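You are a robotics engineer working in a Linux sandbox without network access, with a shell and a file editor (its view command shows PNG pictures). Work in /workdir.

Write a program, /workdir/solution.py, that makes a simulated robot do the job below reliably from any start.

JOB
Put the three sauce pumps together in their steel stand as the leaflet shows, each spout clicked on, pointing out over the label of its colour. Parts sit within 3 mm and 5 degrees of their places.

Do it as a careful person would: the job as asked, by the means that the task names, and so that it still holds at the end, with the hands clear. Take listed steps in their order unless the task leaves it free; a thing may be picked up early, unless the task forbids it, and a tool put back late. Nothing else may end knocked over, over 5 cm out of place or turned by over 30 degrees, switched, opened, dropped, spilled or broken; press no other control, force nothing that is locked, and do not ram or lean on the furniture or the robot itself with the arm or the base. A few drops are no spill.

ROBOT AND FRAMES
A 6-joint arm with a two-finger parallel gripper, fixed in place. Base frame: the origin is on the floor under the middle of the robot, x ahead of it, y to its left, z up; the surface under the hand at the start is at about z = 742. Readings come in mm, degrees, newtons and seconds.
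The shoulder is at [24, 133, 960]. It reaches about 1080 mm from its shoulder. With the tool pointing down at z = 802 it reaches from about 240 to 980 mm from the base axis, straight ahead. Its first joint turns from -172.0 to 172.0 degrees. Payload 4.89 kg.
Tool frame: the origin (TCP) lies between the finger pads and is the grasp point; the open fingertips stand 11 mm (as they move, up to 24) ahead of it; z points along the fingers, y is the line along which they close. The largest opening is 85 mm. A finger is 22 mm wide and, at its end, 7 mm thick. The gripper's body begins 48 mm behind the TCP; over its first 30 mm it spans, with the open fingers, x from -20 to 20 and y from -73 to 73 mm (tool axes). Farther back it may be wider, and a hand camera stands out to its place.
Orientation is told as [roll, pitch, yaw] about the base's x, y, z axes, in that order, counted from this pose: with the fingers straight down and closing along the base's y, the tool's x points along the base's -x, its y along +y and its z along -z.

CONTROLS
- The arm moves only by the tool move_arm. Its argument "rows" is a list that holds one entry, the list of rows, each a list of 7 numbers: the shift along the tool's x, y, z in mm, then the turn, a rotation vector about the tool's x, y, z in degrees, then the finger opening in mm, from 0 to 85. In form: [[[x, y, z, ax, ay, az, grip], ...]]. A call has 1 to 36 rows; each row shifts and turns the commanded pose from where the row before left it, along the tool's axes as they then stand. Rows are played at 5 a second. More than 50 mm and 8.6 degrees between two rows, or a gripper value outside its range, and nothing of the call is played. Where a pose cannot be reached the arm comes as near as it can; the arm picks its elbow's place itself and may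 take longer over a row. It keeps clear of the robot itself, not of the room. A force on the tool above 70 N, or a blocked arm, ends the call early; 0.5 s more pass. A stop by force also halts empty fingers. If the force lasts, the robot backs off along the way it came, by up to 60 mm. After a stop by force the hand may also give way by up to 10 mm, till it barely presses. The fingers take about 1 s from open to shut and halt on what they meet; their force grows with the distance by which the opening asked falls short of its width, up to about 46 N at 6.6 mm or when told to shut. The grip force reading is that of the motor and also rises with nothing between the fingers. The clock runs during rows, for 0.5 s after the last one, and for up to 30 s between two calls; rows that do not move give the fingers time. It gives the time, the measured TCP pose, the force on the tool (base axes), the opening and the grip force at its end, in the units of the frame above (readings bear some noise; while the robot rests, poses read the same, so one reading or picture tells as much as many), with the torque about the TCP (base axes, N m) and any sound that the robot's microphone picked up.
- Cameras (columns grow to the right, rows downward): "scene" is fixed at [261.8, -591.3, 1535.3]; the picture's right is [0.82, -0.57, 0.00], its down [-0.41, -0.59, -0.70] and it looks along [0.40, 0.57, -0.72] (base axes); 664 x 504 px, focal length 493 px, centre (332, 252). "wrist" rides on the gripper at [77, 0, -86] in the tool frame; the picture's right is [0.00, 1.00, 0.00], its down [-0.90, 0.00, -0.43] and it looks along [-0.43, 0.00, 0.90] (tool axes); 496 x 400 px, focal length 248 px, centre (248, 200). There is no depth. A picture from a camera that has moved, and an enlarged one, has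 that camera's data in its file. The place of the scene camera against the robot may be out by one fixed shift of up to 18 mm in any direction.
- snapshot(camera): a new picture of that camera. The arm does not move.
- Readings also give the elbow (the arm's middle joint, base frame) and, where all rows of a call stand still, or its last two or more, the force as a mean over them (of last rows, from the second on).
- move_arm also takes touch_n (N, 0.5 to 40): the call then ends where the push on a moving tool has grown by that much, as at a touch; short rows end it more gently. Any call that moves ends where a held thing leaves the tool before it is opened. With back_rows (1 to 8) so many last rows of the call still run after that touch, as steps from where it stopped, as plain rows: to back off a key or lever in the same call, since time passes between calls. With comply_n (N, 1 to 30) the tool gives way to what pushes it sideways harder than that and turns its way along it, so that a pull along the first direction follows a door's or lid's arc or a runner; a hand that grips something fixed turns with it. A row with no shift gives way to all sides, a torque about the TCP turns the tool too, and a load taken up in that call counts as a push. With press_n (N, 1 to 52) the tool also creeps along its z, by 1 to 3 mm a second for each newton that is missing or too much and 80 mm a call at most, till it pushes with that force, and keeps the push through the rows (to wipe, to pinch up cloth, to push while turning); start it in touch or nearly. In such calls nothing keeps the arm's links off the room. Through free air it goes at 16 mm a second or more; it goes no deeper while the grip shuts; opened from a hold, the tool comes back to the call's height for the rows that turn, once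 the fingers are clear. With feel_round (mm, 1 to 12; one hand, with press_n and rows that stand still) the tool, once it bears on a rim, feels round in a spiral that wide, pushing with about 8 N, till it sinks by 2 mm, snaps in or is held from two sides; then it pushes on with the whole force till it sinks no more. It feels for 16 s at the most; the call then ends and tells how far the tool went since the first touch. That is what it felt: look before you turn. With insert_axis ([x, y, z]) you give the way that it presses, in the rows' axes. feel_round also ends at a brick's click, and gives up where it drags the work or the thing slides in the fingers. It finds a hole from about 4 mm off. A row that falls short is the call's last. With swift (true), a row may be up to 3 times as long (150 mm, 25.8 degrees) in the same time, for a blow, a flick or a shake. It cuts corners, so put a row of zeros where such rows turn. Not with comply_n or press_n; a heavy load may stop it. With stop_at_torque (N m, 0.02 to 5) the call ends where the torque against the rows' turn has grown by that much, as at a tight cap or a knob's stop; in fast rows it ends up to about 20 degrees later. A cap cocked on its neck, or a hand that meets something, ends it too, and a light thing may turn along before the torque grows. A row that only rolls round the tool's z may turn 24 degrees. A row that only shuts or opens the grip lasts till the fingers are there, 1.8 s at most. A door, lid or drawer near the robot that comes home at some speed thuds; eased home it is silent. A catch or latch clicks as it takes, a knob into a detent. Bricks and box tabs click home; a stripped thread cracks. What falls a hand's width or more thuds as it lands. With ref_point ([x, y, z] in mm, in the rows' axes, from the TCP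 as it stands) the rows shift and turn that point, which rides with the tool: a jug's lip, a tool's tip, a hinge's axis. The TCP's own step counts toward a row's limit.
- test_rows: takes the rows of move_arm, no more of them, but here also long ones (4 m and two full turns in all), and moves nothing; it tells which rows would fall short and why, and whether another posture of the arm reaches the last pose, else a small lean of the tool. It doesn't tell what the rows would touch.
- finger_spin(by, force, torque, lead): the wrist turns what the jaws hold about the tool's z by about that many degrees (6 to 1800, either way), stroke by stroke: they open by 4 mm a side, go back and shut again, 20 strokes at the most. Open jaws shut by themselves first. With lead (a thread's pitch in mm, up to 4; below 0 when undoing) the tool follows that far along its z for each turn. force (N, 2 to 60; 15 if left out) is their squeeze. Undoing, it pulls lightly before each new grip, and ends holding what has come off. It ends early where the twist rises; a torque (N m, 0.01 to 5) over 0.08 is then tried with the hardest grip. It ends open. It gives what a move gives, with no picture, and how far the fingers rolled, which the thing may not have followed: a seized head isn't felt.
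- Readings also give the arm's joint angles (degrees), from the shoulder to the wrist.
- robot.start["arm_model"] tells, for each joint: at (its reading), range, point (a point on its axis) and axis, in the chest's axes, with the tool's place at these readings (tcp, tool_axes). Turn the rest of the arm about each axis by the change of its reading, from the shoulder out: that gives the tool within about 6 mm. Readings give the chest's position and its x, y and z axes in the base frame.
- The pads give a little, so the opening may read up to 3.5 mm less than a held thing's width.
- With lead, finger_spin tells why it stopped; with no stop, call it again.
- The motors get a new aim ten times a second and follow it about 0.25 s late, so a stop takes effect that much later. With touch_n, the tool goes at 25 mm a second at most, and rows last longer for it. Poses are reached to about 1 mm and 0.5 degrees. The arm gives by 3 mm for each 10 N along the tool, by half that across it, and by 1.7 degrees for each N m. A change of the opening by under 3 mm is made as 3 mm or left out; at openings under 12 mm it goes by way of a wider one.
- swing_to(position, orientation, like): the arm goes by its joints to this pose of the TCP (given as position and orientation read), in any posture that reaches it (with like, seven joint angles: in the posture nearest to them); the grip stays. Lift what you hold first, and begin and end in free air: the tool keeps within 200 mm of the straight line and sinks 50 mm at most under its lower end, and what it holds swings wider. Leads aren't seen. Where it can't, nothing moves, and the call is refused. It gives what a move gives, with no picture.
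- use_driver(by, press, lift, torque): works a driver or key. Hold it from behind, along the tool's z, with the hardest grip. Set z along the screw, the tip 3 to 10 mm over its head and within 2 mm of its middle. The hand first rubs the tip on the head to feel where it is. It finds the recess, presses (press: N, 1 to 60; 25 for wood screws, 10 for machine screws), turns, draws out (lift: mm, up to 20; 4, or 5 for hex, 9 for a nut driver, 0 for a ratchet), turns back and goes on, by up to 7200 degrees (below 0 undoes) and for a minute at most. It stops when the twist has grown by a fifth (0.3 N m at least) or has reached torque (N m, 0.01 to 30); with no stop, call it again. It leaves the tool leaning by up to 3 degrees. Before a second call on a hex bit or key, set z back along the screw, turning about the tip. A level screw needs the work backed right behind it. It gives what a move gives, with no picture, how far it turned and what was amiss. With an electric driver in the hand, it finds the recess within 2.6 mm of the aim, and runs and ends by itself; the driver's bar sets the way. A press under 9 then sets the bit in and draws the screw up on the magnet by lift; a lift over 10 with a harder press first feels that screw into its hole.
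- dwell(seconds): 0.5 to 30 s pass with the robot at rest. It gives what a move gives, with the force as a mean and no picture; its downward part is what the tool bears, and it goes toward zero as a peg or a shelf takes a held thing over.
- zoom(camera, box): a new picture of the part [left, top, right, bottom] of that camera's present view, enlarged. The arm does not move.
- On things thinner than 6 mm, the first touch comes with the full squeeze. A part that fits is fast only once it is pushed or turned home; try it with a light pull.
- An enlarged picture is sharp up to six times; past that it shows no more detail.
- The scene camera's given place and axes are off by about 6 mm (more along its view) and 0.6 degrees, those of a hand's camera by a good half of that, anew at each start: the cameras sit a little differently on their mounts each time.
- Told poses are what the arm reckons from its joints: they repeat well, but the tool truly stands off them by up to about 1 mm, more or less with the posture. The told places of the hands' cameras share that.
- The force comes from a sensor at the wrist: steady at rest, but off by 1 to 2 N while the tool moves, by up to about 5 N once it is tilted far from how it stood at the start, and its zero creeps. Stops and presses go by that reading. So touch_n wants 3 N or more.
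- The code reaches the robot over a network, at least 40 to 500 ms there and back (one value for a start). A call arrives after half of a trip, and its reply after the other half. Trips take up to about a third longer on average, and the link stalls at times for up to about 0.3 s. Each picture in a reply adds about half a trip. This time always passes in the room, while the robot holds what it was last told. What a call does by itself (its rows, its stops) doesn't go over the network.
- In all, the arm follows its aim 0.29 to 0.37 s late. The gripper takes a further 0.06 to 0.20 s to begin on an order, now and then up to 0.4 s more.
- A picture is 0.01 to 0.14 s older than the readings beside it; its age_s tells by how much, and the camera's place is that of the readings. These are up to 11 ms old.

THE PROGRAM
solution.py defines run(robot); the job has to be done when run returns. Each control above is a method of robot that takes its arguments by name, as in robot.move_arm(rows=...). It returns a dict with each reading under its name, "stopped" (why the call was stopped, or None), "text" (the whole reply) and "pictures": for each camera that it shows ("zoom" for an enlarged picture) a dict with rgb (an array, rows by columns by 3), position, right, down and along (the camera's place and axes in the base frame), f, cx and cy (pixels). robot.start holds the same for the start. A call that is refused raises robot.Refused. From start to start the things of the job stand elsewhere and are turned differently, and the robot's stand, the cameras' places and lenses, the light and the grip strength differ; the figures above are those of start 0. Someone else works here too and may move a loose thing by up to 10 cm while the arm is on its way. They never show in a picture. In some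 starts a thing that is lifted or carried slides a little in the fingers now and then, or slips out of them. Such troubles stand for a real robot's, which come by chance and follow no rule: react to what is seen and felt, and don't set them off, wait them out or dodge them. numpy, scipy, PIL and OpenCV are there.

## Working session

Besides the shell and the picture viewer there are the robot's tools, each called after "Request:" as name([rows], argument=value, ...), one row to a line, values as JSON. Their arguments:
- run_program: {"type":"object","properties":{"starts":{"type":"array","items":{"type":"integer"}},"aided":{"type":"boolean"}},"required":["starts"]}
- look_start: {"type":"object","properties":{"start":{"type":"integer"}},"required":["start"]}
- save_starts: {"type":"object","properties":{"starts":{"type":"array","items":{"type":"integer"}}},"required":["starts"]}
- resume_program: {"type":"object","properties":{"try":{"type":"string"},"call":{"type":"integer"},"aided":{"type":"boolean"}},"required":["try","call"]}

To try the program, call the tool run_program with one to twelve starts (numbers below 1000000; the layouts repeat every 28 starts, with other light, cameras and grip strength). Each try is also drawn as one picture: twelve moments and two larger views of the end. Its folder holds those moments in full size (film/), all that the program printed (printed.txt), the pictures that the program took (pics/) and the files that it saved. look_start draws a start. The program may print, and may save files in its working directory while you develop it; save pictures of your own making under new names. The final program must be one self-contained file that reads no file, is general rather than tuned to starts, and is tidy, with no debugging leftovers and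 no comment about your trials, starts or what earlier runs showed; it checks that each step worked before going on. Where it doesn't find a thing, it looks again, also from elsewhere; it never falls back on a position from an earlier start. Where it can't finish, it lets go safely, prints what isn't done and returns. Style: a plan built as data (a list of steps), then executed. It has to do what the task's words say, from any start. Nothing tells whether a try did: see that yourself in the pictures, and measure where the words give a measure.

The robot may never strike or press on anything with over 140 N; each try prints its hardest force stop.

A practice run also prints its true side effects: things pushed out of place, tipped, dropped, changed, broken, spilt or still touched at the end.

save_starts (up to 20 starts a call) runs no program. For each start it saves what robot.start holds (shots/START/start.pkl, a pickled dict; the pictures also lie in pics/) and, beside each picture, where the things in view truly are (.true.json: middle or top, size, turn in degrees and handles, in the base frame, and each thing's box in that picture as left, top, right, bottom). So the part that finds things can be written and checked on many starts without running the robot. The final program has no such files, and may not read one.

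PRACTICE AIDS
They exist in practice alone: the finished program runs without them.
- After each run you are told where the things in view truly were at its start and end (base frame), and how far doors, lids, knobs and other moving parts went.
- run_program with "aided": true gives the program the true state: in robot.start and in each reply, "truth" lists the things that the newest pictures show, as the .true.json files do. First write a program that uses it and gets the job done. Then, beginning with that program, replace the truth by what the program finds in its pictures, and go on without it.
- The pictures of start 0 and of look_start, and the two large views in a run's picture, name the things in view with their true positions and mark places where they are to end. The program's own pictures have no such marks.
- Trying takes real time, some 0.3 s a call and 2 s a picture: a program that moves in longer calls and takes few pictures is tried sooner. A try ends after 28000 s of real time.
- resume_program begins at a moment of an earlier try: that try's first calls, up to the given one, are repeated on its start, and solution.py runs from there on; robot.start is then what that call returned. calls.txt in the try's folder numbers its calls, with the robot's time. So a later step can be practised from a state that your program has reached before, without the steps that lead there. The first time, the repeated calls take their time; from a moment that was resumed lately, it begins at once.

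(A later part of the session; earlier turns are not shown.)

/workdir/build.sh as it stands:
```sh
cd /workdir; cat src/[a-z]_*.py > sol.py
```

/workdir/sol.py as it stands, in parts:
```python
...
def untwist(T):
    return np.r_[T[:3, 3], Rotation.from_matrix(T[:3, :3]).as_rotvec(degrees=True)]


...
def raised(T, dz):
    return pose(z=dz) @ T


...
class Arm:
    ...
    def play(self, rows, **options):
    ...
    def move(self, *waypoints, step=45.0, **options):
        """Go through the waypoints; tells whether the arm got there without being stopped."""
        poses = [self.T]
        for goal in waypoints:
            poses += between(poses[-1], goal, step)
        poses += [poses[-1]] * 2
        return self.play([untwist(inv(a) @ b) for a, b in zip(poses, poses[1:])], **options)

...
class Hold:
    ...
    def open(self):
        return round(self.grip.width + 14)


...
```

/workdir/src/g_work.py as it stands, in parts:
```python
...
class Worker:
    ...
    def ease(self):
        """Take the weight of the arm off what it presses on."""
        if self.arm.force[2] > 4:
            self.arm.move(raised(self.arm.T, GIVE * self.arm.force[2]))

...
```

```bash
cd /workdir; cat src/c_vision.py src/d_arm.py
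```

```text
# ---------------------------------------------------------------- seeing

class Picture:
    """A picture, its camera, and what of the hand was in front of it."""

    def __init__(self, data, mount=pose(), hand=None):
        self.told = pose(*data["position"])
        axes = np.array([data["right"], data["down"], data["along"]], float).T
        self.told[:3, :3] = Rotation.from_matrix(axes).as_matrix()
        self.T = self.told @ mount
        self.f, self.middle = data["f"], np.array([data["cx"], data["cy"]]) - 0.5
        self.hand = hand
        self.rgb = np.asarray(data["rgb"], np.float32)
        self.size = np.array(self.rgb.shape[1::-1])
        self.smooth = cv2.GaussianBlur(self.rgb, (0, 0), 0.8)
        self.slopes = [cv2.Sobel(self.smooth, cv2.CV_32F, dx, 1 - dx, scale=0.125) for dx in (1, 0)]
        strength = norm(np.dstack(self.slopes), axis=2)
        self.noise = max(0.35, float(np.percentile(strength[self.smooth.max(2) < 245], 30)))

    def local(self, points):
        return (points - self.T[:3, 3]) @ self.T[:3, :3]

    def pixels(self, points):
        q = self.local(points)
        return self.middle + self.f * q[..., :2] / np.maximum(q[..., 2:], 1.0)

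    def sees(self, points, others=()):
        """Which points lie in the picture, hidden neither by the hand nor by other bodies."""
        uv = self.pixels(points)
        seen = ((uv > 3) & (uv < self.size - 4)).all(1)
        eye = self.T[:3, 3]
        for shape, T in [*others, *([self.hand] if self.hand else [])]:
            rays, to_body = unit(points - eye), apply(T, shape.centre) - eye
            near = seen & (norm(np.cross(rays, to_body), axis=1) < shape.radius)
            if near.any():
                back = inv(T)
                seen[near] = ~shape.hides(apply(back, points[near]), apply(back, eye))
        return seen

    def colours(self, points, others=()):
        """The colours at those of the points that show."""
        uv = np.round(self.pixels(points[self.sees(points, others)])).astype(int)
        return self.smooth[uv[:, 1], uv[:, 0]]

    def edge_field(self, corner, shape, cell):
        """Edge directions (as doubled angles) on a level grid laid from a pose, and its coverage."""
        step = cell / 2
        x, y = np.meshgrid(*((np.arange(2 * n) - 0.5) * step for n in shape[::-1]))
        points = apply(corner, np.dstack([x, y, 0 * x]))
        uv = self.pixels(points).astype(np.float32)
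        stride = step * self.f / max(self.T[2, 3] - corner[2, 3], 30)
        source = cv2.GaussianBlur(self.smooth, (0, 0), 0.4 * stride) if stride > 1.5 else self.smooth
        flat = cv2.remap(source, uv, None, cv2.INTER_LINEAR, borderMode=cv2.BORDER_REPLICATE)
        gx, gy = (cv2.Sobel(flat, cv2.CV_32F, dx, 1 - dx, scale=0.125) for dx in (1, 0))
        xx, yy, xy = (np.einsum("ijk,ijk->ij", a, b) for a, b in ((gx, gx), (gy, gy), (gx, gy)))
        floor = (2.5 * self.noise * min(stride, 1.0)) ** 2
        weight = 1 / (0.6 * (xx + yy) + 0.6 * cv2.GaussianBlur(xx + yy, (0, 0), 3) + floor)
        directions = np.dstack([(xx - yy) * weight, 2 * xy * weight])
        coarse = points[4::8, 4::8]
        covered = self.sees(coarse.reshape(-1, 3)).reshape(coarse.shape[:2]).astype(np.float32)
        covered = cv2.resize(cv2.erode(covered, np.ones((2, 2))), shape[::-1])
        return cv2.resize(directions, shape[::-1], interpolation=cv2.INTER_AREA), covered

    def misfit(self, points, directions, reach):
        """Match model edge points to picture edges up to about reach (mm) away.

        Gives each point's offset in mm, its edge strength (0 to 1), and the direction
        in space in which moving the point makes the offset grow.
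        """
        uv, q = self.pixels(points), self.local(points)
        along = unit(self.pixels(points + 0.1 * directions) - uv)
        across = np.c_[-along[:, 1], along[:, 0]]
        scale = self.f / q[:, 2]
        width = np.maximum(reach * scale, 1.2)
        steps = np.arange(-np.ceil(1.6 * width.max()) - 1, np.ceil(1.6 * width.max()) + 1.5)
        line = uv[:, None] + across[:, None] * steps[:, None]
        gx, gy = (sum(cv2.remap(g, (line + k * along[:, None]).astype(np.float32), None, cv2.INTER_CUBIC,
                                borderMode=cv2.BORDER_REPLICATE) for k in (-1.5, 0, 1.5)) / 3
                  for g in self.slopes)
        normal, tangent = (norm(gx * d[:, 0, None, None] + gy * d[:, 1, None, None], axis=2)
                           for d in (across, along))
        a, b, c = normal[:, :-2], normal[:, 1:-1], normal[:, 2:]
        offset = steps[1:-1] + 0.5 * (a - c) / np.minimum(a - 2 * b + c, -1e-6)
        clear = np.maximum(b - 1.5 * tangent[:, 1:-1], 0) * ((b >= a) & (b >= c)) / self.noise
        best = np.argmax(np.sqrt(clear) * np.exp(-0.5 * (offset / width[:, None]) ** 2), 1)
        row = np.arange(len(points))
        strength = np.clip((clear[row, best] - 1.0) / 2.0, 0, 1)
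        outward = np.c_[across, -(across * q[:, :2]).sum(1) / q[:, 2]] @ self.T[:3, :3].T
        return np.where(strength > 0, -offset[row, best] / scale, 0), strength, outward, scale


def matches(picture, shape, T, others, reach):
    """Weighted edge matches of a shape in a picture, or None where it is out of view."""
    points, directions = shape.seen_from(apply(inv(T), picture.T[:3, 3]))
    points, directions = apply(T, points), directions @ T[:3, :3].T
    seen = picture.sees(points, others)
    if seen.sum() < 12:
        return None
    points = points[seen]
    offset, strength, outward, scale = picture.misfit(points, directions[seen], reach)
    blur = 0.15 + 0.4 / scale
    weight = strength / (1 + (offset / (0.4 * reach + blur)) ** 2) ** 2 / blur ** 2 / 8
    support = strength / (1 + (offset / (1.6 * blur)) ** 4)
    return points, offset, outward, weight, support


def leverage(frame, points, outward):
    """How the offsets change with a small twist given in a frame."""
    arm, push = apply(inv(frame), points), outward @ frame[:3, :3]
    return np.c_[push, np.radians(np.cross(arm, push))]


def fit(shape, T, pictures, slack, others=(), frame=None, start=np.zeros(6), reach=(3, 2, 1.2, 0.7, 0.5)):
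    """Fit a shape's edges to pictures; gives its pose and the share of its edges that show.

    slack is how far it may be expected to shift along and turn about the axes of frame.
    """
    frame = pose(*apply(T, shape.centre)) if frame is None else frame
    stiffness, v, support = 1 / np.square(slack), np.array(start, float), []
    for r in (*reach, reach[-1]):
        now = frame @ twist(v) @ inv(frame) @ T
        H, g, support = np.diag(stiffness), stiffness * v, []
        for picture in pictures:
            found = matches(picture, shape, now, others, r)
            if found:
                points, offset, outward, weight, shown = found
                J = leverage(frame @ pose(*v[:3]), points, outward)
                H, g = H + J.T @ (J * weight[:, None]), g + J.T @ (offset * weight)
                support.append(shown)
        v -= np.linalg.solve(H, g)
    support = np.concatenate(support) if support else np.zeros(1)
    return frame @ twist(v) @ inv(frame) @ T, support.sum() / (len(support) + 10)


@lru_cache(maxsize=None)
def stencil(kind, rest, yaw, cell):
    """What edge_field gives round a thing that rests so, turned by yaw."""
    T = rest.pose(0, 0, 0, yaw)
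    points, directions = kind.shape.seen_from(apply(inv(T), [0.01, 0.02, 5000]))
    points, directions = apply(T, points), directions @ T[:3, :3].T
    points[:, :2] -= apply(T, kind.shape.centre)[:2]
    half = int(kind.shape.radius / cell) + 3
    image = np.zeros((2 * half + 1, 2 * half + 1, 2 * len(rest.levels)), np.float32)
    angle = 2 * np.arctan2(directions[:, 0], -directions[:, 1])
    u, v = np.round(points[:, :2] / cell + half).astype(int).T
    count = 0
    for k, level in enumerate(rest.levels):
        near = (abs(points[:, 2] - level) < 4.5) & (abs(directions[:, 2]) < 0.4)
        np.add.at(image, (v[near], u[near], 2 * k), np.cos(angle[near]))
        np.add.at(image, (v[near], u[near], 2 * k + 1), np.sin(angle[near]))
        count += near.sum()
    return cv2.GaussianBlur(image, (0, 0), 0.6) / np.float32(count)


def spot(kind, rest, pictures, area, reach, cell=2.0):
    """Poses of a thing resting so, likeliest first, up to reach (x, y) from the pose area."""
    half = int(kind.shape.radius / cell) + 3
    nx, ny = (int(r / cell) for r in reach)
    shape, layers = (2 * (ny + half) + 1, 2 * (nx + half) + 1), []
    for level in rest.levels:
        corner = area @ pose(-(nx + half) * cell, -(ny + half) * cell, level)
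        fields = [p.edge_field(corner, shape, cell) for p in pictures]
        cover = np.maximum(sum(c for _, c in fields), 1.0 + 0.5 * (len(pictures) > 2))
        layers.append(sum(f * c[..., None] for f, c in fields) / cover[..., None])
    layers = np.dstack(layers).astype(np.float32)
    turns = int(np.radians(rest.period) * kind.shape.radius / cell / 2.2) + 1
    best, best_yaw = -1.0, 0.0
    for yaw in np.arange(turns) * rest.period / turns:
        score = cv2.matchTemplate(layers, stencil(kind, rest, yaw, cell), cv2.TM_CCORR)
        best, best_yaw = np.maximum(best, score), np.where(score > best, yaw, best_yaw)
    while best.max() > 0.05:
        v, u = np.unravel_index(np.argmax(best), best.shape)
        T = rest.pose(0, 0, 0, best_yaw[v, u])
        T[:2, 3] += np.array([u - nx, v - ny]) * cell - apply(T, kind.shape.centre)[:2]
        yield area @ T
        cv2.circle(best, (int(u), int(v)), 5, -1.0, -1)


def find_mat(pictures, cell=8.0):
    """The pose of the blue mat, or None."""
    x, y = np.meshgrid(np.arange(-300, 1500, cell), np.arange(-1300, 1300, cell))
    points = np.dstack([x, y, np.full_like(x, TABLE_Z)])
    votes, views = 0.0, 0.0
    for p in pictures:
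        tint = np.log((p.smooth[..., 2] + 4) / (p.smooth[..., 0] + 4))
        blue = (tint > np.percentile(tint, 30) + 0.27) & (p.smooth[..., 2] < 1.3 * np.percentile(p.smooth, 70))
        uv = p.pixels(points).astype(np.float32)
        votes = votes + cv2.remap(np.float32(blue), uv, None, cv2.INTER_LINEAR)
        views = views + cv2.remap(np.ones(blue.shape, np.float32), uv, None, cv2.INTER_LINEAR)
    blue = np.float32(np.minimum(2 * votes / np.maximum(views, 1), 1) * (np.hypot(x, y) < 1150))
    near = np.dstack([*np.meshgrid(*[np.arange(-60, 61) * cell] * 2), np.full((121, 121), -0.5)])
    found = []
    for yaw in np.arange(-90, 90, 2.0):
        gap = MAT.shape.gap(apply(pose(yaw=-yaw), near.reshape(-1, 3))).reshape(121, 121)
        match = cv2.filter2D(blue, -1, np.float32(2.0 * (gap < 0) - (gap < 50)))
        _, score, _, (u, v) = cv2.minMaxLoc(match)
        found.append((score / (gap < 0).sum(), x[v, u], y[v, u], yaw))
    share, x, y, yaw = max(found)
    if share < 0.25:
        return None
    T = pose(x, y, TABLE_Z, yaw=heading([x, y]) + wrap(yaw - heading([x, y]), 180))
    return fit(MAT.shape, T, pictures, [15, 15, 0.5, 0.1, 0.1, 2], reach=(10, 7, 5, 3, 2))[0]


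def find_leaflet(pictures, mat):
    """The leaflet stands somewhere along the mat's far edge."""
    fits = [fit(LEAFLET.shape, mat @ pose(174, y), pictures, [0.1, 30, 0.1, 0.01, 0.01, 0.05],
                reach=(16, 10, 6, 4)) for y in range(-120, 61, 30)]
    return max(fits, key=lambda f: f[1])[0]


def calibrate(pictures, stand):
    """Fit the stand and the wrist camera's mounting error together; gives both."""
    stiffness = 1 / np.square([3, 3, 3, 0.5, 0.5, 0.5, 10, 10, 0.03, 0.5, 0.5, 3])
    frame, v = pose(*stand[:2, 3], TABLE_Z + 50, yaw=heading(stand[:, 0])), np.zeros(12)
    for reach in (5, 4, 3, 2, 1.2, 0.8, 0.5, 0.5, 0.5):
        H, g = np.diag(stiffness), stiffness * v
        now = frame @ twist(v[6:]) @ pose(z=-50)
        for picture in pictures:
            picture.T = picture.told @ twist(v[:6])
            found = matches(picture, STAND.shape, now, (), reach)
            if found:
                points, offset, outward, weight, _ = found
                J = np.c_[-leverage(picture.T, points, outward), leverage(frame, points, outward)]
                H, g = H + J.T @ (J * weight[:, None]), g + J.T @ (offset * weight)
        v -= np.linalg.solve(H, g)
    return twist(v[:6]), frame @ twist(v[6:]) @ pose(z=-50)


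def painted(kind, T, pictures, others=()):
    """The name of the colour that a thing shows; None where that rules out its kind."""
    if not kind.paint:
        return ""
    colours = np.vstack([p.colours(apply(T, kind.paint), others) for p in pictures])
    if len(colours) == 0:
        return None
    red, green, blue = np.median(colours, axis=0)
    if kind is LID:
        return "" if max(red, green, blue) < 110 and blue < 1.3 * red + 6 else None
    if red < 1.35 * blue + 8:
        return None
    hue = 60 * (green - blue) / (red - blue)
    return min(HUES, key=lambda name: abs(HUES[name] - hue))


def read_labels(pictures, stand):
    """The stand's pose with its labels toward -y, and their colours by bay; or None."""
    def facing(view):
        return -unit(apply(inv(view[1]), view[0].T[:3, 3]) - [0, -66, 25])[1]

    patch = np.array(list(itertools.product(range(-28, 29, 7), [-66.5], (15, 20, 30, 35))))
    views = sorted(itertools.product(pictures, (stand, stand @ pose(yaw=180))), key=facing, reverse=True)
    for picture, T in (view for view in views if facing(view) > 0.2):
        samples = [picture.colours(apply(T, patch + [x, 0, 0])) for x in BAYS]
        if min(map(len, samples)) >= 10:
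            red, green, blue = np.array([np.median(s, axis=0) for s in samples]).T + 5
            reddest, yellowest = np.argmax(red / green), np.argmax(green / blue)
            if reddest != yellowest and min((red / green)[reddest], (green / blue)[yellowest]) > 1.45:
                return T, [{reddest: "red", yellowest: "yellow"}.get(bay, "brown") for bay in range(3)]
    return None


# ---------------------------------------------------------------- the arm

DOWN = pose(pitch=180)
CAMERA = pose(77, 0, -86) @ pose(pitch=-25.5) @ pose(yaw=90)
SHOULDER = np.array([60.0, 0.0, 960.0])
UPPER_ARM, FOREARM, SIDESTEP, WRIST, FLANGE = 425.0, 392.0, 134.0, 100.0, 242.0
ROOMY = 20.0
GIVE = 0.3


@dataclass
class Posture:
    bearing: float
    roll: float
    span: float
    links: np.ndarray


def posture(T):
    """How the arm stands for a tool pose, or None where it can't."""
    centre = T[:3, 3] - FLANGE * T[:3, 2]
    radius = norm((centre - SHOULDER)[:2])
    if radius < 225 or T[2, 2] > -0.3:
        return None
    bearing = heading(centre - SHOULDER) - np.degrees(np.arcsin(SIDESTEP / radius))
    left = pose(yaw=bearing)[:3, 1]
    outward = unit(np.cross(T[:3, 2], left))
    wrist = centre - WRIST * outward - SIDESTEP * left
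    span, roll = norm(wrist - SHOULDER), heading([-outward @ T[:3, 0], outward @ T[:3, 1]])
    if not 150 < span < UPPER_ARM + FOREARM - 6 or abs(roll) > 168:
        return None
    ahead = (wrist - SHOULDER) / span
    along = (span ** 2 + UPPER_ARM ** 2 - FOREARM ** 2) / (2 * span)
    elbow = SHOULDER + along * ahead + np.sqrt(UPPER_ARM ** 2 - along ** 2) * np.cross(ahead, left)
    corner = wrist + SIDESTEP * left
    links = np.vstack([np.linspace(elbow, wrist, 6), wrist - 20 * left, (wrist + corner) / 2, corner, centre])
    return Posture(bearing, roll, span, links)


def clearance(movers, obstacles, limit=ROOMY):
    """The least distance between two groups of bodies, up to limit."""
    for (a, Ta), (b, Tb) in itertools.product(movers, obstacles):
        relative = inv(Tb) @ Ta
        if b.nearest(apply(relative, [a.centre]), a.radius + limit) < a.radius + limit:
            limit = b.nearest(apply(relative, a.hull), limit)
            limit = a.nearest(apply(inv(relative), b.hull), limit)
    return limit


def room_for(T, opening, obstacles, load=None):
    """The clearance of arm, hand and load at a tool pose; below 0 where the arm can't be."""
    arm = posture(T)
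    if arm is None:
        return -100.0
    movers = [(hand_shape(opening), T)] + ([(load[0], T @ load[1])] if load else [])
    least = min(shape.nearest(apply(inv(at), arm.links), 65 + ROOMY) for shape, at in obstacles) - 65
    return clearance(movers, obstacles, least)


def between(A, B, step, turn=8.0):
    """Poses along the straight way from A to B, turning the way round that the wrist allows."""
    yaw_a, yaw_b = heading(A[:, 1]), heading(B[:, 1])
    a, b = posture(A), posture(B)
    expected = (b.bearing - b.roll) - (a.bearing - a.roll) if a and b else 0.0
    swing = expected + wrap(yaw_b - yaw_a - expected)
    lean = untwist(inv(A) @ pose(yaw=-swing) @ B)[3:]
    n = int(max(norm(B[:3, 3] - A[:3, 3]) / step, (abs(swing) + norm(lean)) / turn)) + 1
    poses = []
    for s in np.arange(1, n + 1) / n:
        poses.append(pose(yaw=s * swing) @ A @ twist(np.r_[0, 0, 0, s * lean]))
        poses[-1][:3, 3] = (1 - s) * A[:3, 3] + s * B[:3, 3]
    return poses


def overhead(T, z, inward):
    """T lifted to the height z, and drawn toward the base by inward or as far as reach demands."""
    toward = unit((SHOULDER - T[:3, 3]) * [1, 1, 0])
    for d in range(inward, inward + 300, 15):
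        lifted = pose(*(d * toward + (z - T[2, 3]) * UP)) @ T
        if posture(lifted):
            break
    return lifted


def route(start, goal, opening, obstacles, load=None):
    """Waypoints of a clear way to goal, or None."""
    @lru_cache(maxsize=None)
    def room(key):
        return room_for(np.frombuffer(key).reshape(4, 4), opening, obstacles, load)

    def clear(A, B, need):
        return all(room(T.tobytes()) >= need for T in between(A, B, 15.0 if need < ROOMY - 2 else 30.0))

    at_start, at_goal = room(start.tobytes()) - 1, room(goal.tobytes()) - 1
    if at_goal < 0:
        return None
    far = norm(goal[:3, 3] - start[:3, 3]) > 60
    if clear(start, goal, max(min(at_start, at_goal), (ROOMY - 1) * far)):
        return [goal]
    for rise, inward in sorted(itertools.product(range(0, 330, 30), (0, 70, 160)), key=sum):
        z = max(start[2, 3], goal[2, 3]) + rise
        a, b = overhead(start, z, inward), overhead(goal, z, inward)
        if (min(room(a.tobytes()), room(b.tobytes())) >= ROOMY - 1 and clear(a, b, ROOMY - 1)
                and clear(start, a, min(at_start, 4)) and clear(b, goal, min(at_goal, 4))):
            return [a, b, goal]
    return None


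def looking_at(point, distance, yaw, slant):
    """The tool pose from which the wrist camera looks at a point, slant degrees off the plumb."""
    return pose(*point, yaw=yaw) @ pose(pitch=-slant) @ DOWN @ pose(z=-distance, yaw=90) @ inv(CAMERA)


class Arm:
    """The robot's controls, by poses."""

    def __init__(self, robot):
        self.robot, self.mount, self.grip, self.heard = robot, pose(), 85, ""
        self.note(robot.start)

    def note(self, reply):
        self.T = pose(*reply["position"], *reply["orientation"]) @ DOWN
        self.opening, self.force = reply["opening"], np.array(reply["ft_force"])
        self.stopped = reply["stopped"]
        self.heard += "".join(line for line in reply["text"].splitlines() if line.startswith("heard"))

    def play(self, rows, **options):
        for first in range(0, len(rows), 36):
            self.note(self.robot.move_arm(rows=[[[*map(float, row), float(self.grip)]
                                                 for row in rows[first:first + 36]]], **options))
            if self.stopped and "left the tool" in self.stopped:
                raise Dropped("the part slipped out of the fingers")
            if self.stopped:
                return False
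        return True

    def move(self, *waypoints, step=45.0, **options):
        """Go through the waypoints; tells whether the arm got there without being stopped."""
        poses = [self.T]
        for goal in waypoints:
            poses += between(poses[-1], goal, step)
        poses += [poses[-1]] * 2
        return self.play([untwist(inv(a) @ b) for a, b in zip(poses, poses[1:])], **options)

    def fingers(self, opening):
        self.grip = int(np.clip(opening, 0, 85))
        self.play([np.zeros(6)])

    def picture(self, points=None):
        """A wrist picture; enlarged round points, if they are given."""
        if points is None:
            data = self.robot.snapshot(camera="wrist")["pictures"]["wrist"]
        else:
            lens = self.robot.start["pictures"]["wrist"]
            size = np.array(lens["rgb"].shape[1::-1])
            seen = apply(inv(self.T @ CAMERA), points)
            uv = size / 2 + lens["f"] * seen[:, :2] / seen[:, 2:]
            half = size / 2 * np.clip(((np.ptp(uv, axis=0) + 24) / size).max(), 0.4, 1)
            middle = np.clip((uv.min(0) + uv.max(0)) / 2, half, size - half)
            window = [int(round(n)) for n in (*(middle - half), *(middle + half))]
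            data = self.robot.zoom(camera="wrist", box=window)["pictures"]["zoom"]
        return Picture(data, self.mount, (hand_shape(round(self.opening)), self.T))

    def scene(self):
        return Picture(self.robot.snapshot(camera="scene")["pictures"]["scene"])
```

```bash
cd /workdir; cat src/e_bench.py src/f_grips.py
```

```text
# ---------------------------------------------------------------- the bench

TABLE = Shape([box(-1500, 1500, -1500, 1500, -50, 0, shows=False)], mesh=3000), pose(z=TABLE_Z)
CLUTTER = Shape([box(-420, 370, -560, 550, 0, 115, shows=False)], mesh=50)
LIKELY, SURE = 0.33, 0.4


def level(T):
    """The pose on the table under T, turned as T is."""
    return pose(*T[:2, 3], TABLE_Z, yaw=heading(T[:, 0]))


def apart(A, B, kind):
    """How far two poses of a thing differ, in mm and degrees, up to its symmetry."""
    D = inv(A) @ B
    spin = abs(wrap(heading(D[:, 0]), kind.period)) if kind.period else 0.0
    return norm(apply(D, kind.shape.centre) - kind.shape.centre), max(tilt(D), spin)


class Bench:
    """What stands where, and the looking that keeps it up to date."""

    def __init__(self, arm):
        self.arm, self.mat, self.fixed, self.labels = arm, None, [], []
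        self.stand, self.drainer = Thing(STAND), Thing(DRAINER)
        self.loose = [Thing(kind, colour=colour if kind is SPOUT else "") for kind in STACK for colour in HUES]
        self.stacks = [[] for _ in BAYS]

    @property
    def things(self):
        return [self.stand, self.drainer, *self.loose, *sum(self.stacks, [])]

    def bodies(self, *without):
        return self.fixed + [t.body for t in self.things if t.T is not None and t not in without]

    def travel(self, goal, load=None, held=None):
        """Go to a tool pose by a clear way; tells whether there is one."""
        way = route(self.arm.T, goal, round(self.arm.opening), [TABLE, *self.bodies(held)], load)
        if way and not self.arm.move(*way):
            raise Trouble("the arm was stopped on its way")
        return bool(way)

    def view(self, point, distance, yaw=None, slants=(10, 25, 40, 55)):
        """A list with the wrist picture of a point, from the first place that the arm can get to."""
        yaw = heading(point) - 12 if yaw is None else yaw
        for farther, aside, slant in itertools.product((0, 60, 120), (0, 30, -30), slants):
            T = looking_at(point, distance + farther, yaw + aside, slant)
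            if room_for(T, round(self.arm.opening), self.bodies()) >= ROOMY - 1 and self.travel(T):
                return [self.arm.picture()]
        return []

    def sweep(self, shift=0.0):
        """Pictures of the whole bench."""
        spots = [(-150, y) for y in (-300, -80, 140, 340)] + [(130, y) for y in (350, 140, -100, -330)]
        return [picture for x, y in spots for picture in self.view(apply(self.mat, [x + shift, y + shift, 0]), 400)]

    def survey(self):
        """Find the furniture, the stand, its labels and the parts, and calibrate the wrist camera."""
        scene = self.arm.scene()
        self.mat = find_mat([scene])
        self.fixed = [(ROOM, self.mat), (CLUTTER, self.mat)]
        self.fixed += [(LEAFLET.shape, self.mat @ pose(174, y)) for y in (-160, 100)]
        pictures = self.sweep()
        self.mat = level(find_mat(pictures))
        self.fixed = [(ROOM, self.mat), (LEAFLET.shape, find_leaflet(pictures, self.mat)), (CLUTTER, self.mat)]
        self.discover([STAND], pictures)
        if self.stand.lost:
            raise Trouble("the stand isn't to be seen")
        close = []
        for turn, slants in ((90, (38, 28)), (180, (12, 25)), (270, (38, 28)), (0, (12, 25))):
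            close += self.view(self.stand.centre, 290, heading(self.stand.T[:, 0]) + turn, slants)
        self.arm.mount, self.stand.T = calibrate(close, self.stand.T)
        for picture in pictures:
            picture.T = picture.told @ self.arm.mount
        labels = read_labels(close + pictures, self.stand.T)
        if not labels:
            raise Trouble("the labels can't be read")
        self.stand.T, self.labels = labels
        self.fixed.pop()
        self.discover([DRAINER], pictures)
        self.discover(STACK, pictures + close)

    def examine(self, thing, T, pictures):
        """A thing of this one's kind as it fits the pictures near the pose T."""
        others = self.bodies(thing, *[t for t in self.things if t.lost or t.kind is DRAINER])
        frame = pose(*apply(T, thing.kind.shape.centre * [1, 1, 0]))
        T, score = fit(thing.kind.shape, T, pictures, [4, 4, 0.15, 0.5, 0.5, 6], others, frame,
                       reach=(4, 3, 2, 1.2, 0.8) if self.labels else (6, 4, 3))
        colour = painted(thing.kind, T, pictures, others)
        return Thing(thing.kind, T, 0.0 if colour is None else score, colour)

    def vacant(self, kind, T):
        """Whether such a thing can be there, on this bench and in no other thing's place."""
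        centre = apply(T, kind.shape.centre)
        there = apply(inv(self.mat), centre)[:2]
        bodies = self.fixed[:2] + [t.body for t in self.things if not t.lost]
        return ((there > BENCH_LOW) & (there < BENCH_HIGH)).all() and all(
            shape.gap(apply(inv(at), [centre]))[0] > 4 for shape, at in bodies)

    def guesses(self, kind, pictures, area, reach):
        if kind is PLUNGER and not self.drainer.lost:
            yield from (self.drainer.T @ pose(31, y, 4) for y in (-62, 0, 62))
        for rest in kind.rests:
            spots = spot(kind, rest, pictures, area, reach, 2.0 + 2 * (kind.shape.radius > 100))
            yield from itertools.islice((T for T in itertools.islice(spots, 150) if self.vacant(kind, T)
                                         and painted(kind, T, pictures) is not None), 6)

    def discover(self, kinds, pictures, near=None, reach=140):
        """Look in pictures for the lost things of these kinds, near a point or on the whole bench."""
        if near is None:
            area, reach = self.mat @ pose(*(BENCH_LOW + BENCH_HIGH) / 2), (BENCH_HIGH - BENCH_LOW) / 2
        else:
            area, reach = pose(*near[:2], TABLE_Z), (reach, reach)
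        lost = [t for t in self.things if t.lost and t.kind in kinds]
        found = [self.examine(thing, T, pictures) for thing in {t.kind: t for t in lost}.values()
                 for T in self.guesses(thing.kind, pictures, area, reach)]
        for new in sorted(found, key=lambda t: -t.score):
            like = [t for t in lost if t.lost and t.kind is new.kind and t.colour == new.colour]
            if like and new.score > LIKELY and self.vacant(new.kind, new.T):
                thing = min(like, key=lambda t: 1e3 if t.T is None else norm(t.centre - new.centre))
                self.put(thing, new.T)
                thing.score = new.score

    def put(self, thing, T):
        """Note a thing's new pose; what is in the stand goes along with it."""
        if thing is self.stand and self.labels:
            T = min(T, T @ pose(yaw=180), key=lambda A: -A[:, 0] @ thing.T[:, 0])
            for part in sum(self.stacks, []):
                part.T = T @ inv(thing.T) @ part.T
        thing.T, thing.lost = T, False

    def refresh(self, picture, *without):
        """Check the things that a picture shows well, and find again those that have moved."""
        for thing in [self.stand, self.drainer, *self.loose]:
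            if thing.lost or thing in without or norm(thing.centre - picture.T[:3, 3]) > 380:
                continue
            points = apply(thing.T, thing.kind.shape.seen_from(apply(inv(thing.T), picture.T[:3, 3]))[0])
            if picture.sees(points, self.bodies(thing, self.drainer)).mean() > 0.7:
                new = self.examine(thing, thing.T, [picture])
                thing.score, thing.lost = new.score, new.score < LIKELY
                if thing.lost:
                    self.discover([thing.kind], [picture], thing.centre)
                elif thing is not self.stand or apart(thing.T, new.T, STAND)[0] > 2:
                    self.put(thing, new.T)

    def find(self, thing):
        """Look for a lost thing round its last place, and then all over the bench."""
        if thing.T is not None:
            near, pictures = np.r_[thing.centre[:2], TABLE_Z + 30], []
            for turn in (0, 70, -70):
                pictures += self.view(near, 330, heading(near) - 12 + turn)
                self.discover([thing.kind], pictures, near, 220)
                if not thing.lost:
                    return
        for shift in (40, -40):
            self.discover([thing.kind], self.sweep(shift))
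            if not thing.lost:
                return
        raise Trouble(f"a {thing.name} isn't to be seen")


# ---------------------------------------------------------------- choosing grips

PAD_DEPTH, STAND_OFF, LIFT, HOVER = 7.0, 70.0, 35.0, 22.0


@dataclass(eq=False)
class Hold:
    """How a part lies in the fingers: H is its pose in the tool's frame."""
    H: np.ndarray
    grip: Grip
    cost: float

    @property
    def open(self):
        return round(self.grip.width + 14)


@dataclass
class Place:
    """Where a part is to be put, the thing that bears it, and how deep it goes in."""
    T: np.ndarray
    support: Thing = None
    entry: float = 0.0


@lru_cache(maxsize=None)
def holds(kind):
    found = []
    for grip in kind.grips:
        tip = fingertip(grip.width)
        for turn, lean in itertools.product(grip.turns, grip.leans):
            tool = pose(*grip.at, yaw=turn) @ pose(pitch=-lean) @ DOWN @ pose(z=PAD_DEPTH - tip)
            tool = raised(tool, max(0, grip.floor - apply(tool, [[11, 0, tip], [-11, 0, tip]])[:, 2].min()))
            hold = Hold(inv(tool), grip, grip.cost + grip.seats * abs(lean) * (0.6 if lean > 0 else 0.9))
            if clearance([(hand_shape(hold.open), tool)], [(kind.shape, pose())]) > 1:
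                found.append(hold)
    return found


def alike(kind, T):
    """The poses in which a part lies just as at T."""
    return [T @ pose(yaw=yaw) for yaw in range(0, 360, int(kind.period) or 15)]


def turned_like(kind, T, model):
    """The pose in which a part lies just as at T, turned as nearly as can be like model."""
    spin = heading((inv(T) @ model)[:, 0])
    return T @ pose(yaw=spin - (wrap(spin, kind.period) if kind.period else 0))


def strain(tool):
    """How awkward a tool pose is for the arm."""
    arm = posture(tool)
    if arm is None or abs(arm.roll) > 162:
        return np.inf
    return 0.08 * abs(arm.roll) + max(0, arm.span - 785) + 0.3 * tilt(tool @ DOWN) + 100 * abs(tool[2, 1])


def access(tool, opening, rise, obstacles, beneath):
    """The cost of taking the hand to a tool pose, and from there back or up by rise."""
    poses = [tool, tool @ pose(z=-STAND_OFF), tool @ pose(z=-STAND_OFF / 2), raised(tool, rise)]
    cost, room = max(map(strain, poses)), ROOMY
    if cost == np.inf or clearance([(hand_shape(opening), tool)], beneath) < 1:
        return np.inf
    for T in poses:
        room = min(room, room_for(T, opening, obstacles))
        if room < 2:
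            return np.inf
    return cost + 0.25 * (ROOMY - room) ** 2


def cheapest(options, rough, exact):
    """The least exact cost and its option, trying the options in the order of a lower bound."""
    best, choice = np.inf, None
    for bound, option in sorted(((rough(o), o) for o in options), key=lambda pair: pair[0]):
        if bound >= best - 3:
            break
        cost = exact(option)
        if cost < best:
            best, choice = cost, option
    return best, choice


class Transfer:
    """The ways of taking a part from where it lies to a place."""

    def __init__(self, bench, part, place):
        self.bench, self.part, self.place, self.costs = bench, part, place, {}

    def at(self, place, T, hold):
        tool = T @ inv(hold.H)
        key = (np.round(tool, 1) + 0.0).tobytes(), hold.open, place.entry
        if key not in self.costs:
            beneath = [TABLE] + ([place.support.body] if place.support else [])
            self.costs[key] = access(tool, hold.open, max(LIFT, place.entry + HOVER),
                                     self.bench.bodies(self.part, place.support), beneath)
        return self.costs[key]

    def putting(self, hold, place):
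        """The cost of putting the held part in a place, and its best pose there."""
        poses = alike(self.part.kind, place.T) if place.support else [place.T]
        return cheapest(poses, lambda T: strain(T @ inv(hold.H)), lambda T: self.at(place, T, hold))

    def direct(self, T, place):
        """The cost and the hold of the best single move from the pose T to a place."""
        def exact(hold):
            taking = self.at(Place(T), T, hold)
            return taking if taking == np.inf else hold.cost + taking + self.putting(hold, place)[0]

        options = [h for h in holds(self.part.kind) if h.grip.seats or not place.support]
        return cheapest(options, lambda h: h.cost + strain(T @ inv(h.H)), exact)

    def free_spots(self):
        """Places on the table with room round them, the nearest to the part first."""
        points = apply(self.bench.mat, list(itertools.product(range(-330, 121, 30), range(-350, 421, 35), [8])))
        room = np.min([shape.gap(apply(inv(T), points)) for shape, T in self.bench.bodies(self.part)], axis=0)
        reach = norm((points - SHOULDER)[:, :2], axis=1)
        rank = 4 * np.minimum(room, 150) - 2 * np.maximum(abs(reach - 560) - 120, 0)
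        rank -= 0.2 * norm(points - self.part.centre, axis=1)
        chosen = []
        for k in np.argsort(-rank):
            if room[k] > self.part.kind.shape.radius + 10 and all(norm(points[k] - p) > 80 for p in chosen):
                chosen.append(points[k])
        return chosen[:4]

    def stopovers(self, point):
        """The ways in which the part can be set down at a point."""
        for rest in self.part.kind.rests:
            for yaw in range(0, int(rest.period) or 1, 30):
                T = rest.pose(0, 0, TABLE_Z, yaw)
                T[:2, 3] += point[:2] - apply(T, self.part.kind.shape.centre)[:2]
                yield Place(T)

    def first_move(self):
        """The hold and the place of the next move: to the part's place, or to where it can be regripped."""
        cost, hold = self.direct(self.part.T, self.place)
        if hold:
            return cost, hold, self.place
        for point in self.free_spots():
            moves = []
            for stop in self.stopovers(point):
                if tilt(stop.T) > 45 or tilt(self.part.T) < 45:
                    cost, hold = self.direct(self.part.T, stop)
                    if hold:
                        moves.append((500 + cost + self.direct(stop.T, self.place)[0], hold, stop))
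            if moves and min(m[0] for m in moves) < np.inf:
                return min(moves, key=lambda m: m[0])
        return np.inf, None, None
```

```bash
cd /workdir; cat src/g_work.py; cat wrap.py rec.py rp.py lg.py crop.py
```

```text
# ---------------------------------------------------------------- handling parts

JIGGLES = ((0, -1, 8), (1, 0, -8), (0, 1, 15), (-1, 0, -15), (0, -1.5, 22), (0, 1.5, -22))


class Worker:
    """Carries out the steps of the plan."""

    def __init__(self, robot):
        self.arm = Arm(robot)
        self.bench = Bench(self.arm)
        self.held, self.hold = None, None

    @property
    def in_hand(self):
        return self.arm.T @ self.hold.H

    def place_of(self, kind, bay):
        T = self.bench.stand.T @ pose(BAYS[bay])
        for below in STACK[:STACK.index(kind) + 1]:
            T = T @ below.seat
        return Place(T, [self.bench.stand, *self.bench.stacks[bay]][STACK.index(kind)], kind.entry)

    def choose(self, kind, bay):
        """The loose part that is easiest to take to a bay."""
        parts = [t for t in self.bench.loose if t.kind is kind and t.colour in ("", self.bench.labels[bay])]
        if all(t.lost for t in parts):
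            self.bench.find(parts[0])
        place = self.place_of(kind, bay)
        return min((t for t in parts if not t.lost), key=lambda t: Transfer(self.bench, t, place).first_move()[0])

    def approach(self, part, bay):
        """Bring the open hand over a part that is seen to be there; gives the hold and the next place."""
        arm, bench = self.arm, self.bench
        for _ in range(5):
            _, hold, place = Transfer(bench, part, self.place_of(part.kind, bay)).first_move()
            if hold is None:
                raise Trouble(f"there is no way to grip the {part.name}")
            before = part.T
            arm.grip = hold.open
            if not bench.travel(part.T @ inv(hold.H) @ pose(z=-STAND_OFF)):
                raise Trouble(f"there is no way to the {part.name}")
            picture = arm.picture()
            bench.refresh(picture, part)
            new = bench.examine(part, part.T, [picture])
            print("   look", part.name, round(new.score, 2), np.round(untwist(inv(part.T) @ new.T), 1), [(t.name, round(t.score, 2)) for t in bench.things if t.lost])
            part.T, part.lost = new.T if new.score > SURE else part.T, new.score <= SURE
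            if part.lost:
                bench.discover([part.kind], [picture], part.centre)
            missing = [t for t in bench.things if t.lost and t.T is not None]
            for thing in missing:
                bench.find(thing)
            if not missing and max(apart(before, part.T, part.kind)) < 6:
                part.T = turned_like(part.kind, part.T, before)
                if Transfer(bench, part, place).at(Place(part.T), part.T, hold) < np.inf:
                    return hold, place
        raise Trouble(f"the {part.name} doesn't stay where it is seen")

    def pick(self, part, hold):
        arm = self.arm
        tool = part.T @ inv(hold.H)
        arm.move(tool @ pose(z=-STAND_OFF + 5))
        if not arm.move(tool, step=10, touch_n=6):
            raise Trouble(f"the fingers met something at the {part.name}")
        arm.fingers(hold.grip.width - part.kind.squeeze)
        print("   grip", arm.opening, np.round(untwist(inv(tool) @ arm.T), 1), arm.force)
        if not -3.6 < arm.opening - hold.grip.width < 2.5:
            raise Trouble(f"the fingers didn't close on the {part.name}")
        self.held, self.hold = part, Hold(inv(arm.T) @ part.T, hold.grip, hold.cost)
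        if not arm.move(raised(arm.T, LIFT), step=8, touch_n=15):
            raise Trouble(f"the {part.name} is caught")

    def measure_hold(self, picture):
        """Fit the held part to a picture; tells how far it has shifted in the fingers."""
        part, pads = self.held, self.arm.T @ pose(z=fingertip(self.arm.opening) - PAD_DEPTH)

        def attempt(slide, swing):
            return fit(part.kind.shape, self.in_hand, [picture], [3, 1, 3, 1, 5, 2],
                       self.bench.bodies(part), pads, start=[0, 0, slide, 0, swing, 0], reach=(3, 2, 1.2, 0.7, 0.5))

        T, score = attempt(0, 0)
        if score < 0.6:
            T, score = max([(T, score)] + [attempt(slide, swing) for slide in (0, 5, 10)
                                           for swing in (-16, -8, -4, 0, 4, 8, 16)], key=lambda f: f[1])
        print("   hand", round(score, 2), np.round(untwist(inv(pads) @ T @ inv(self.in_hand) @ pads), 1))
        if score < LIKELY:
            raise Trouble(f"the {part.name} isn't to be made out in the fingers")
        self.hold.H = inv(self.arm.T) @ T

    def measure_seat(self, picture, bay):
        """Fit the stand and the part that is to bear the held one; gives the pose of its seat."""
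        bench, kind = self.bench, self.held.kind
        for thing in [bench.stand] + bench.stacks[bay][-1:]:
            others = [(kind.shape, self.in_hand), *bench.bodies(thing, self.held)]
            T, score = fit(thing.kind.shape, thing.T, [picture], [2, 2, 0.02, 0.01, 0.01, 0.3], others,
                           reach=(2.5, 1.8, 1.2, 0.7, 0.5))
            print("   support", thing.name, round(score, 2), np.round(untwist(inv(thing.T) @ T), 1)[[0, 1, 5]], end=";")
            if score > LIKELY:
                bench.put(thing, T)
        place = self.place_of(kind, bay)
        if bench.stacks[bay]:
            place.T[:2, 3] = (place.support.T @ kind.seat)[:2, 3]
        return turned_like(kind, place.T, self.in_hand)

    def carry(self, place):
        """Bring the held part over a place; gives the pose that it is to have there."""
        _, T = Transfer(self.bench, self.held, place).putting(self.hold, place)
        load = self.held.kind.shape, self.hold.H
        if T is None or not self.bench.travel(raised(T, place.entry + HOVER) @ inv(self.hold.H), load, self.held):
            raise Trouble(f"there is no way to the place of the {self.held.name}")
        return T

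    def lower(self, force, *poses):
        """Lower the held part through poses till it meets a force."""
        self.arm.move(*[T @ inv(self.hold.H) for T in poses], step=4, touch_n=force)
        self.ease()

    def ease(self):
        """Take the weight of the arm off what it presses on."""
        if self.arm.force[2] > 4:
            self.arm.move(raised(self.arm.T, GIVE * self.arm.force[2]))

    def close_up(self, *things):
        return self.arm.picture(np.vstack([apply(self.in_hand, self.held.kind.shape.corners),
                                           *[apply(T, points) for T, points in things]]))

    def line_up(self, bay):
        """Bring the held part right over its seat; gives its pose there."""
        kind = self.held.kind
        place = self.place_of(kind, bay)
        T = self.carry(place)
        for _ in range(4):
            picture = self.close_up((raised(T, kind.entry), [[-45, -45, 0], [45, 45, 0], [-45, 45, 0], [45, -45, 0]]))
            self.measure_hold(picture)
            T = self.measure_seat(picture, bay)
            hover = raised(T, kind.entry + HOVER)
            off = max(apart(hover, self.in_hand, kind))
            print(" off", round(off, 1))
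            if off > 10:
                T = self.carry(self.place_of(kind, bay))
                continue
            self.arm.move(hover @ inv(self.hold.H))
            if off < 3:
                return T
        raise Trouble(f"the {self.held.name} can't be lined up")

    def insert(self, bay):
        """Put the held part into its seat, as far as the grip can push it."""
        kind = self.held.kind
        for _ in range(3):
            T = self.line_up(bay)
            self.arm.heard = ""
            self.lower(8, raised(T, -5))
            short = (self.in_hand - T)[2, 3]
            print("   lower", round(short, 1), self.arm.force, np.round((self.in_hand - T)[:2, 3], 1))
            if kind.push and short < kind.entry - 3:
                self.lower(30, raised(T, -9))
                print("   push", round((self.in_hand - T)[2, 3], 1), self.arm.force, self.arm.heard)
                return
            for x, y, spin in JIGGLES:
                if short < 2.5 or short > kind.entry - 4:
                    break
                aside = T @ pose(x, y, yaw=spin * (kind.period == 0))
                self.arm.move(raised(aside, short + 2.5) @ inv(self.hold.H))
                self.lower(8, raised(aside, short - 6), raised(T @ pose(yaw=spin * (kind.period == 0)), -5))
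                short = (self.in_hand - T)[2, 3]
                print("JIGGLE", kind.name, round(short, 1))
            if short < 2.5:
                return
            self.arm.move(raised(self.arm.T, kind.entry + HOVER - short), step=10)
        raise Trouble(f"the {self.held.name} doesn't go in")

    def set_down(self, place):
        T = self.carry(place)
        self.measure_hold(self.close_up())
        self.arm.move(raised(T, HOVER) @ inv(self.hold.H))
        self.lower(5, raised(T, -6))

    def release(self):
        self.held.T, self.held = self.in_hand, None
        self.arm.fingers(self.hold.open)
        self.arm.move(self.arm.T @ pose(z=-STAND_OFF), step=15)

    def sits(self, part, bay):
        """Whether a part is seen in its place; notes its pose."""
        T = self.place_of(part.kind, bay).T
        pictures = [self.arm.picture(apply(T, part.kind.shape.corners))]
        for second in (False, True):
            if second:
                pictures += self.bench.view(part.centre, 200, slants=(45, 30))
            others = self.bench.bodies(part)
            part.T, score = fit(part.kind.shape, T, pictures, [2, 2, 3, 1, 1, 2], others)
            shift, turn = apart(T, part.T, part.kind)
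            print("   sits", round(score, 2), np.round(untwist(inv(T) @ part.T), 1))
            if score > LIKELY and shift < 2.8 and turn < 4:
                part.T = T
                return True
        return False

    def press(self, part):
        """Push a part home with the shut fingertips."""
        arm = self.arm
        top = apply(part.T, [0, 0, part.kind.shape.high[2]])
        tools = [pose(*top, yaw=yaw) @ DOWN @ pose(z=-fingertip(0)) for yaw in ALL_ROUND]
        _, tool = cheapest(tools, strain, lambda T: access(T, 0, LIFT, self.bench.bodies(part), [TABLE]))
        arm.fingers(0)
        if tool is None or not self.bench.travel(raised(tool, 25)):
            raise Trouble(f"there is no way to press the {part.name}")
        arm.move(raised(tool, -part.kind.entry - 20), step=4, touch_n=part.kind.push)
        self.ease()
        print("   press", np.round(untwist(inv(tool) @ arm.T), 1), arm.force, arm.heard)
        arm.move(raised(arm.T, 50), step=15)

    def fit_part(self, kind, bay):
        part = self.choose(kind, bay)
        for _ in range(4):
            hold, place = self.approach(part, bay)
            print("  ", part.name, np.round(part.centre), "lean", round(tilt(part.T @ inv(hold.H) @ DOWN)), "" if place.support else "STOPOVER")
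            self.pick(part, hold)
            if place.support:
                break
            self.set_down(place)
            self.release()
        else:
            raise Trouble(f"the {part.name} can't be gripped so that it goes in")
        self.insert(bay)
        self.release()
        if kind is SPOUT and "snap" not in self.arm.heard:
            self.press(part)
        if not self.sits(part, bay):
            if kind.push:
                self.press(part)
            if not (kind.push and self.sits(part, bay)):
                raise Trouble(f"the {part.name} doesn't sit")
        self.bench.loose.remove(part)
        self.bench.stacks[bay].append(part)

    def recover(self):
        """Get the hand empty and clear."""
        arm = self.arm
        if self.held:
            self.held.T, self.held.lost, self.held = self.in_hand, True, None
        arm.fingers(max(arm.opening + 10, 40))
        arm.move(arm.T @ pose(z=-STAND_OFF), step=15)


# ---------------------------------------------------------------- the plan

def run(robot):
    worker = Worker(robot)
    worker.bench.survey()
    b = worker.bench
    print(np.round(untwist(worker.arm.mount), 2), np.round(untwist(b.stand.T), 1), b.labels, [(t.name, round(float(t.score), 2)) for t in b.things])
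    for kind in STACK:
        for bay in range(3):
            for _ in range(3):
                try:
                    worker.fit_part(kind, bay)
                    break
                except Trouble as trouble:
                    print("TROUBLE", trouble, worker.arm.stopped, worker.arm.heard)
                    worker.recover()
            else:
                return
    print("DONE")
import sys; sys.path.insert(0,'/workdir')
import sol, io, contextlib, traceback
from rec import Recorder
def run(robot):
    robot=Recorder(robot); out=io.StringIO()
    try:
        with contextlib.redirect_stdout(out): sol.run(robot)
    except Exception: out.write('CRASH '+traceback.format_exc()[-700:])
    finally:
        robot.save(); open('out.txt','w').write(out.getvalue())
        print('\n'.join(l[:200] for l in out.getvalue().split('\n') if not l.startswith('  ') and not l.startswith('['))[-900:])
import pickle, cv2, glob, numpy as np
def strip(r):
    if not isinstance(r,dict): return r
    r=dict(r)
    if 'pictures' in r: r['pictures']={k:{a:b for a,b in v.items() if a!='rgb'} for k,v in r['pictures'].items()}
    return r
class Recorder:
    def __init__(s,robot):
        s.robot=robot; s.start=robot.start; s.Refused=robot.Refused; s.log=[('start',{},strip(robot.start))]; s.truth=robot.start.get('truth')
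    def __getattr__(s,name):
        def call(**kw):
            r=getattr(s.robot,name)(**kw); s.log.append((name,kw,strip(r)))
            if isinstance(r,dict) and r.get('truth'): s.truth=r['truth']
            return r
        return call
    def save(s): pickle.dump(s.log,open('log.pkl','wb'))
def load(folder):
    log=pickle.load(open(folder+'/log.pkl','rb'))
    files={k:sorted(glob.glob(f'{folder}/pics/*_{k}.png'),key=lambda f:int(f.split('/')[-1].split('_')[0])) for k in ('wrist','scene','zoom')}
    for i,(n,kw,r) in enumerate(log):
        for k,v in r.get('pictures',{}).items():
            if files[k]: v['file']=files[k].pop(0); v['rgb']=cv2.imread(v['file'])[:,:,::-1]
    return log
class End(BaseException): pass
class Replay:
    class Refused(Exception): pass
    def __init__(s,folder,upto=10**9):
        s.log=load(folder); s.start=s.log[0][2]; s.i=0; s.upto=upto
    def __getattr__(s,name):
        def call(**kw):
            s.i+=1
            if s.i>=min(len(s.log),s.upto) or s.log[s.i][0]!=name: raise End(s.i,name)
            return s.log[s.i][2]
        return call
import sys,sol,time
from rec import *
t=time.time()
try: sol.run(Replay(sys.argv[1],int(sys.argv[2]) if len(sys.argv)>2 else 10**9))
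except End as e: print('end',e)
print('time',time.time()-t)
import sys,pickle,numpy as np
log=pickle.load(open(sys.argv[1]+'/log.pkl','rb')); a,b=int(sys.argv[2]),int(sys.argv[3])
for i,(n,kw,r) in list(enumerate(log))[a:b]:
    if n=='snapshot' or n=='zoom': print(i,n); continue
    rows=np.array(kw.get('rows',[[[0]*7]])[0])
    extra=[l[:60] for l in r['text'].split('\n') if l.startswith(('heard','stopped')) or 'short' in l or 'reach' in l]
    print(i,'%.0f'%r['time_s'],len(rows),'g%d'%rows[-1,6],{k:v for k,v in kw.items() if k!='rows'} or '',r['position'],r['orientation'],'F',r['ft_force'],'op',r['opening'],*extra)
import sys,cv2
from rec import load
from mont import mont
log=load(sys.argv[1]); box=list(map(int,sys.argv[2].split(','))); sc=float(sys.argv[3])
ims=[]
for i in map(int,sys.argv[4:]):
    p=list(log[i][2]['pictures'].values())[0]; im=cv2.imread(p['file'])
    im=im[box[1]:box[3],box[0]:box[2]]; im=(255*(im/255.)**0.7).astype('uint8')
    im=cv2.resize(im,None,fx=sc,fy=sc,interpolation=cv2.INTER_CUBIC); cv2.putText(im,str(i),(4,16),0,.6,(0,255,0),2); ims.append(im)
mont(ims,'tmp/a.png',min(len(ims),max(1,2000//ims[0].shape[1])))
```

```bash
cd /workdir; python - <<'E'
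import re
s=open('src/g_work.py').read()
s=s.replace("""        arm.move(raised(tool, -part.kind.entry - 20), step=4, touch_n=part.kind.push)
        self.ease()
        print("   press", np.round(untwist(inv(tool) @ arm.T), 1), arm.force, arm.heard)
""","""        arm.move(raised(tool, -part.kind.entry - 20), step=4, touch_n=10)
        print("   touch", np.round(untwist(inv(tool) @ arm.T), 1), arm.force, arm.heard)
        arm.play([np.zeros(6)] * 8, press_n=part.kind.push)
        print("PRESS", np.round(untwist(inv(tool) @ arm.T), 1)[:3], arm.force, arm.heard)
        self.ease()
""")
open('src/g_work.py','w').write(s)
E
sh build.sh; ls runs; cat solution.py | head -3
```

```text
003_start0
004_start2
005_start0
006_start0
007_start0
008_start0
009_start0
010_start0
010_start13
011_start0
012_start0
013_start0
014_start0
015_start0
import sys; sys.path.insert(0,'/workdir')
import sol, io, contextlib, traceback
from rec import Recorder
```

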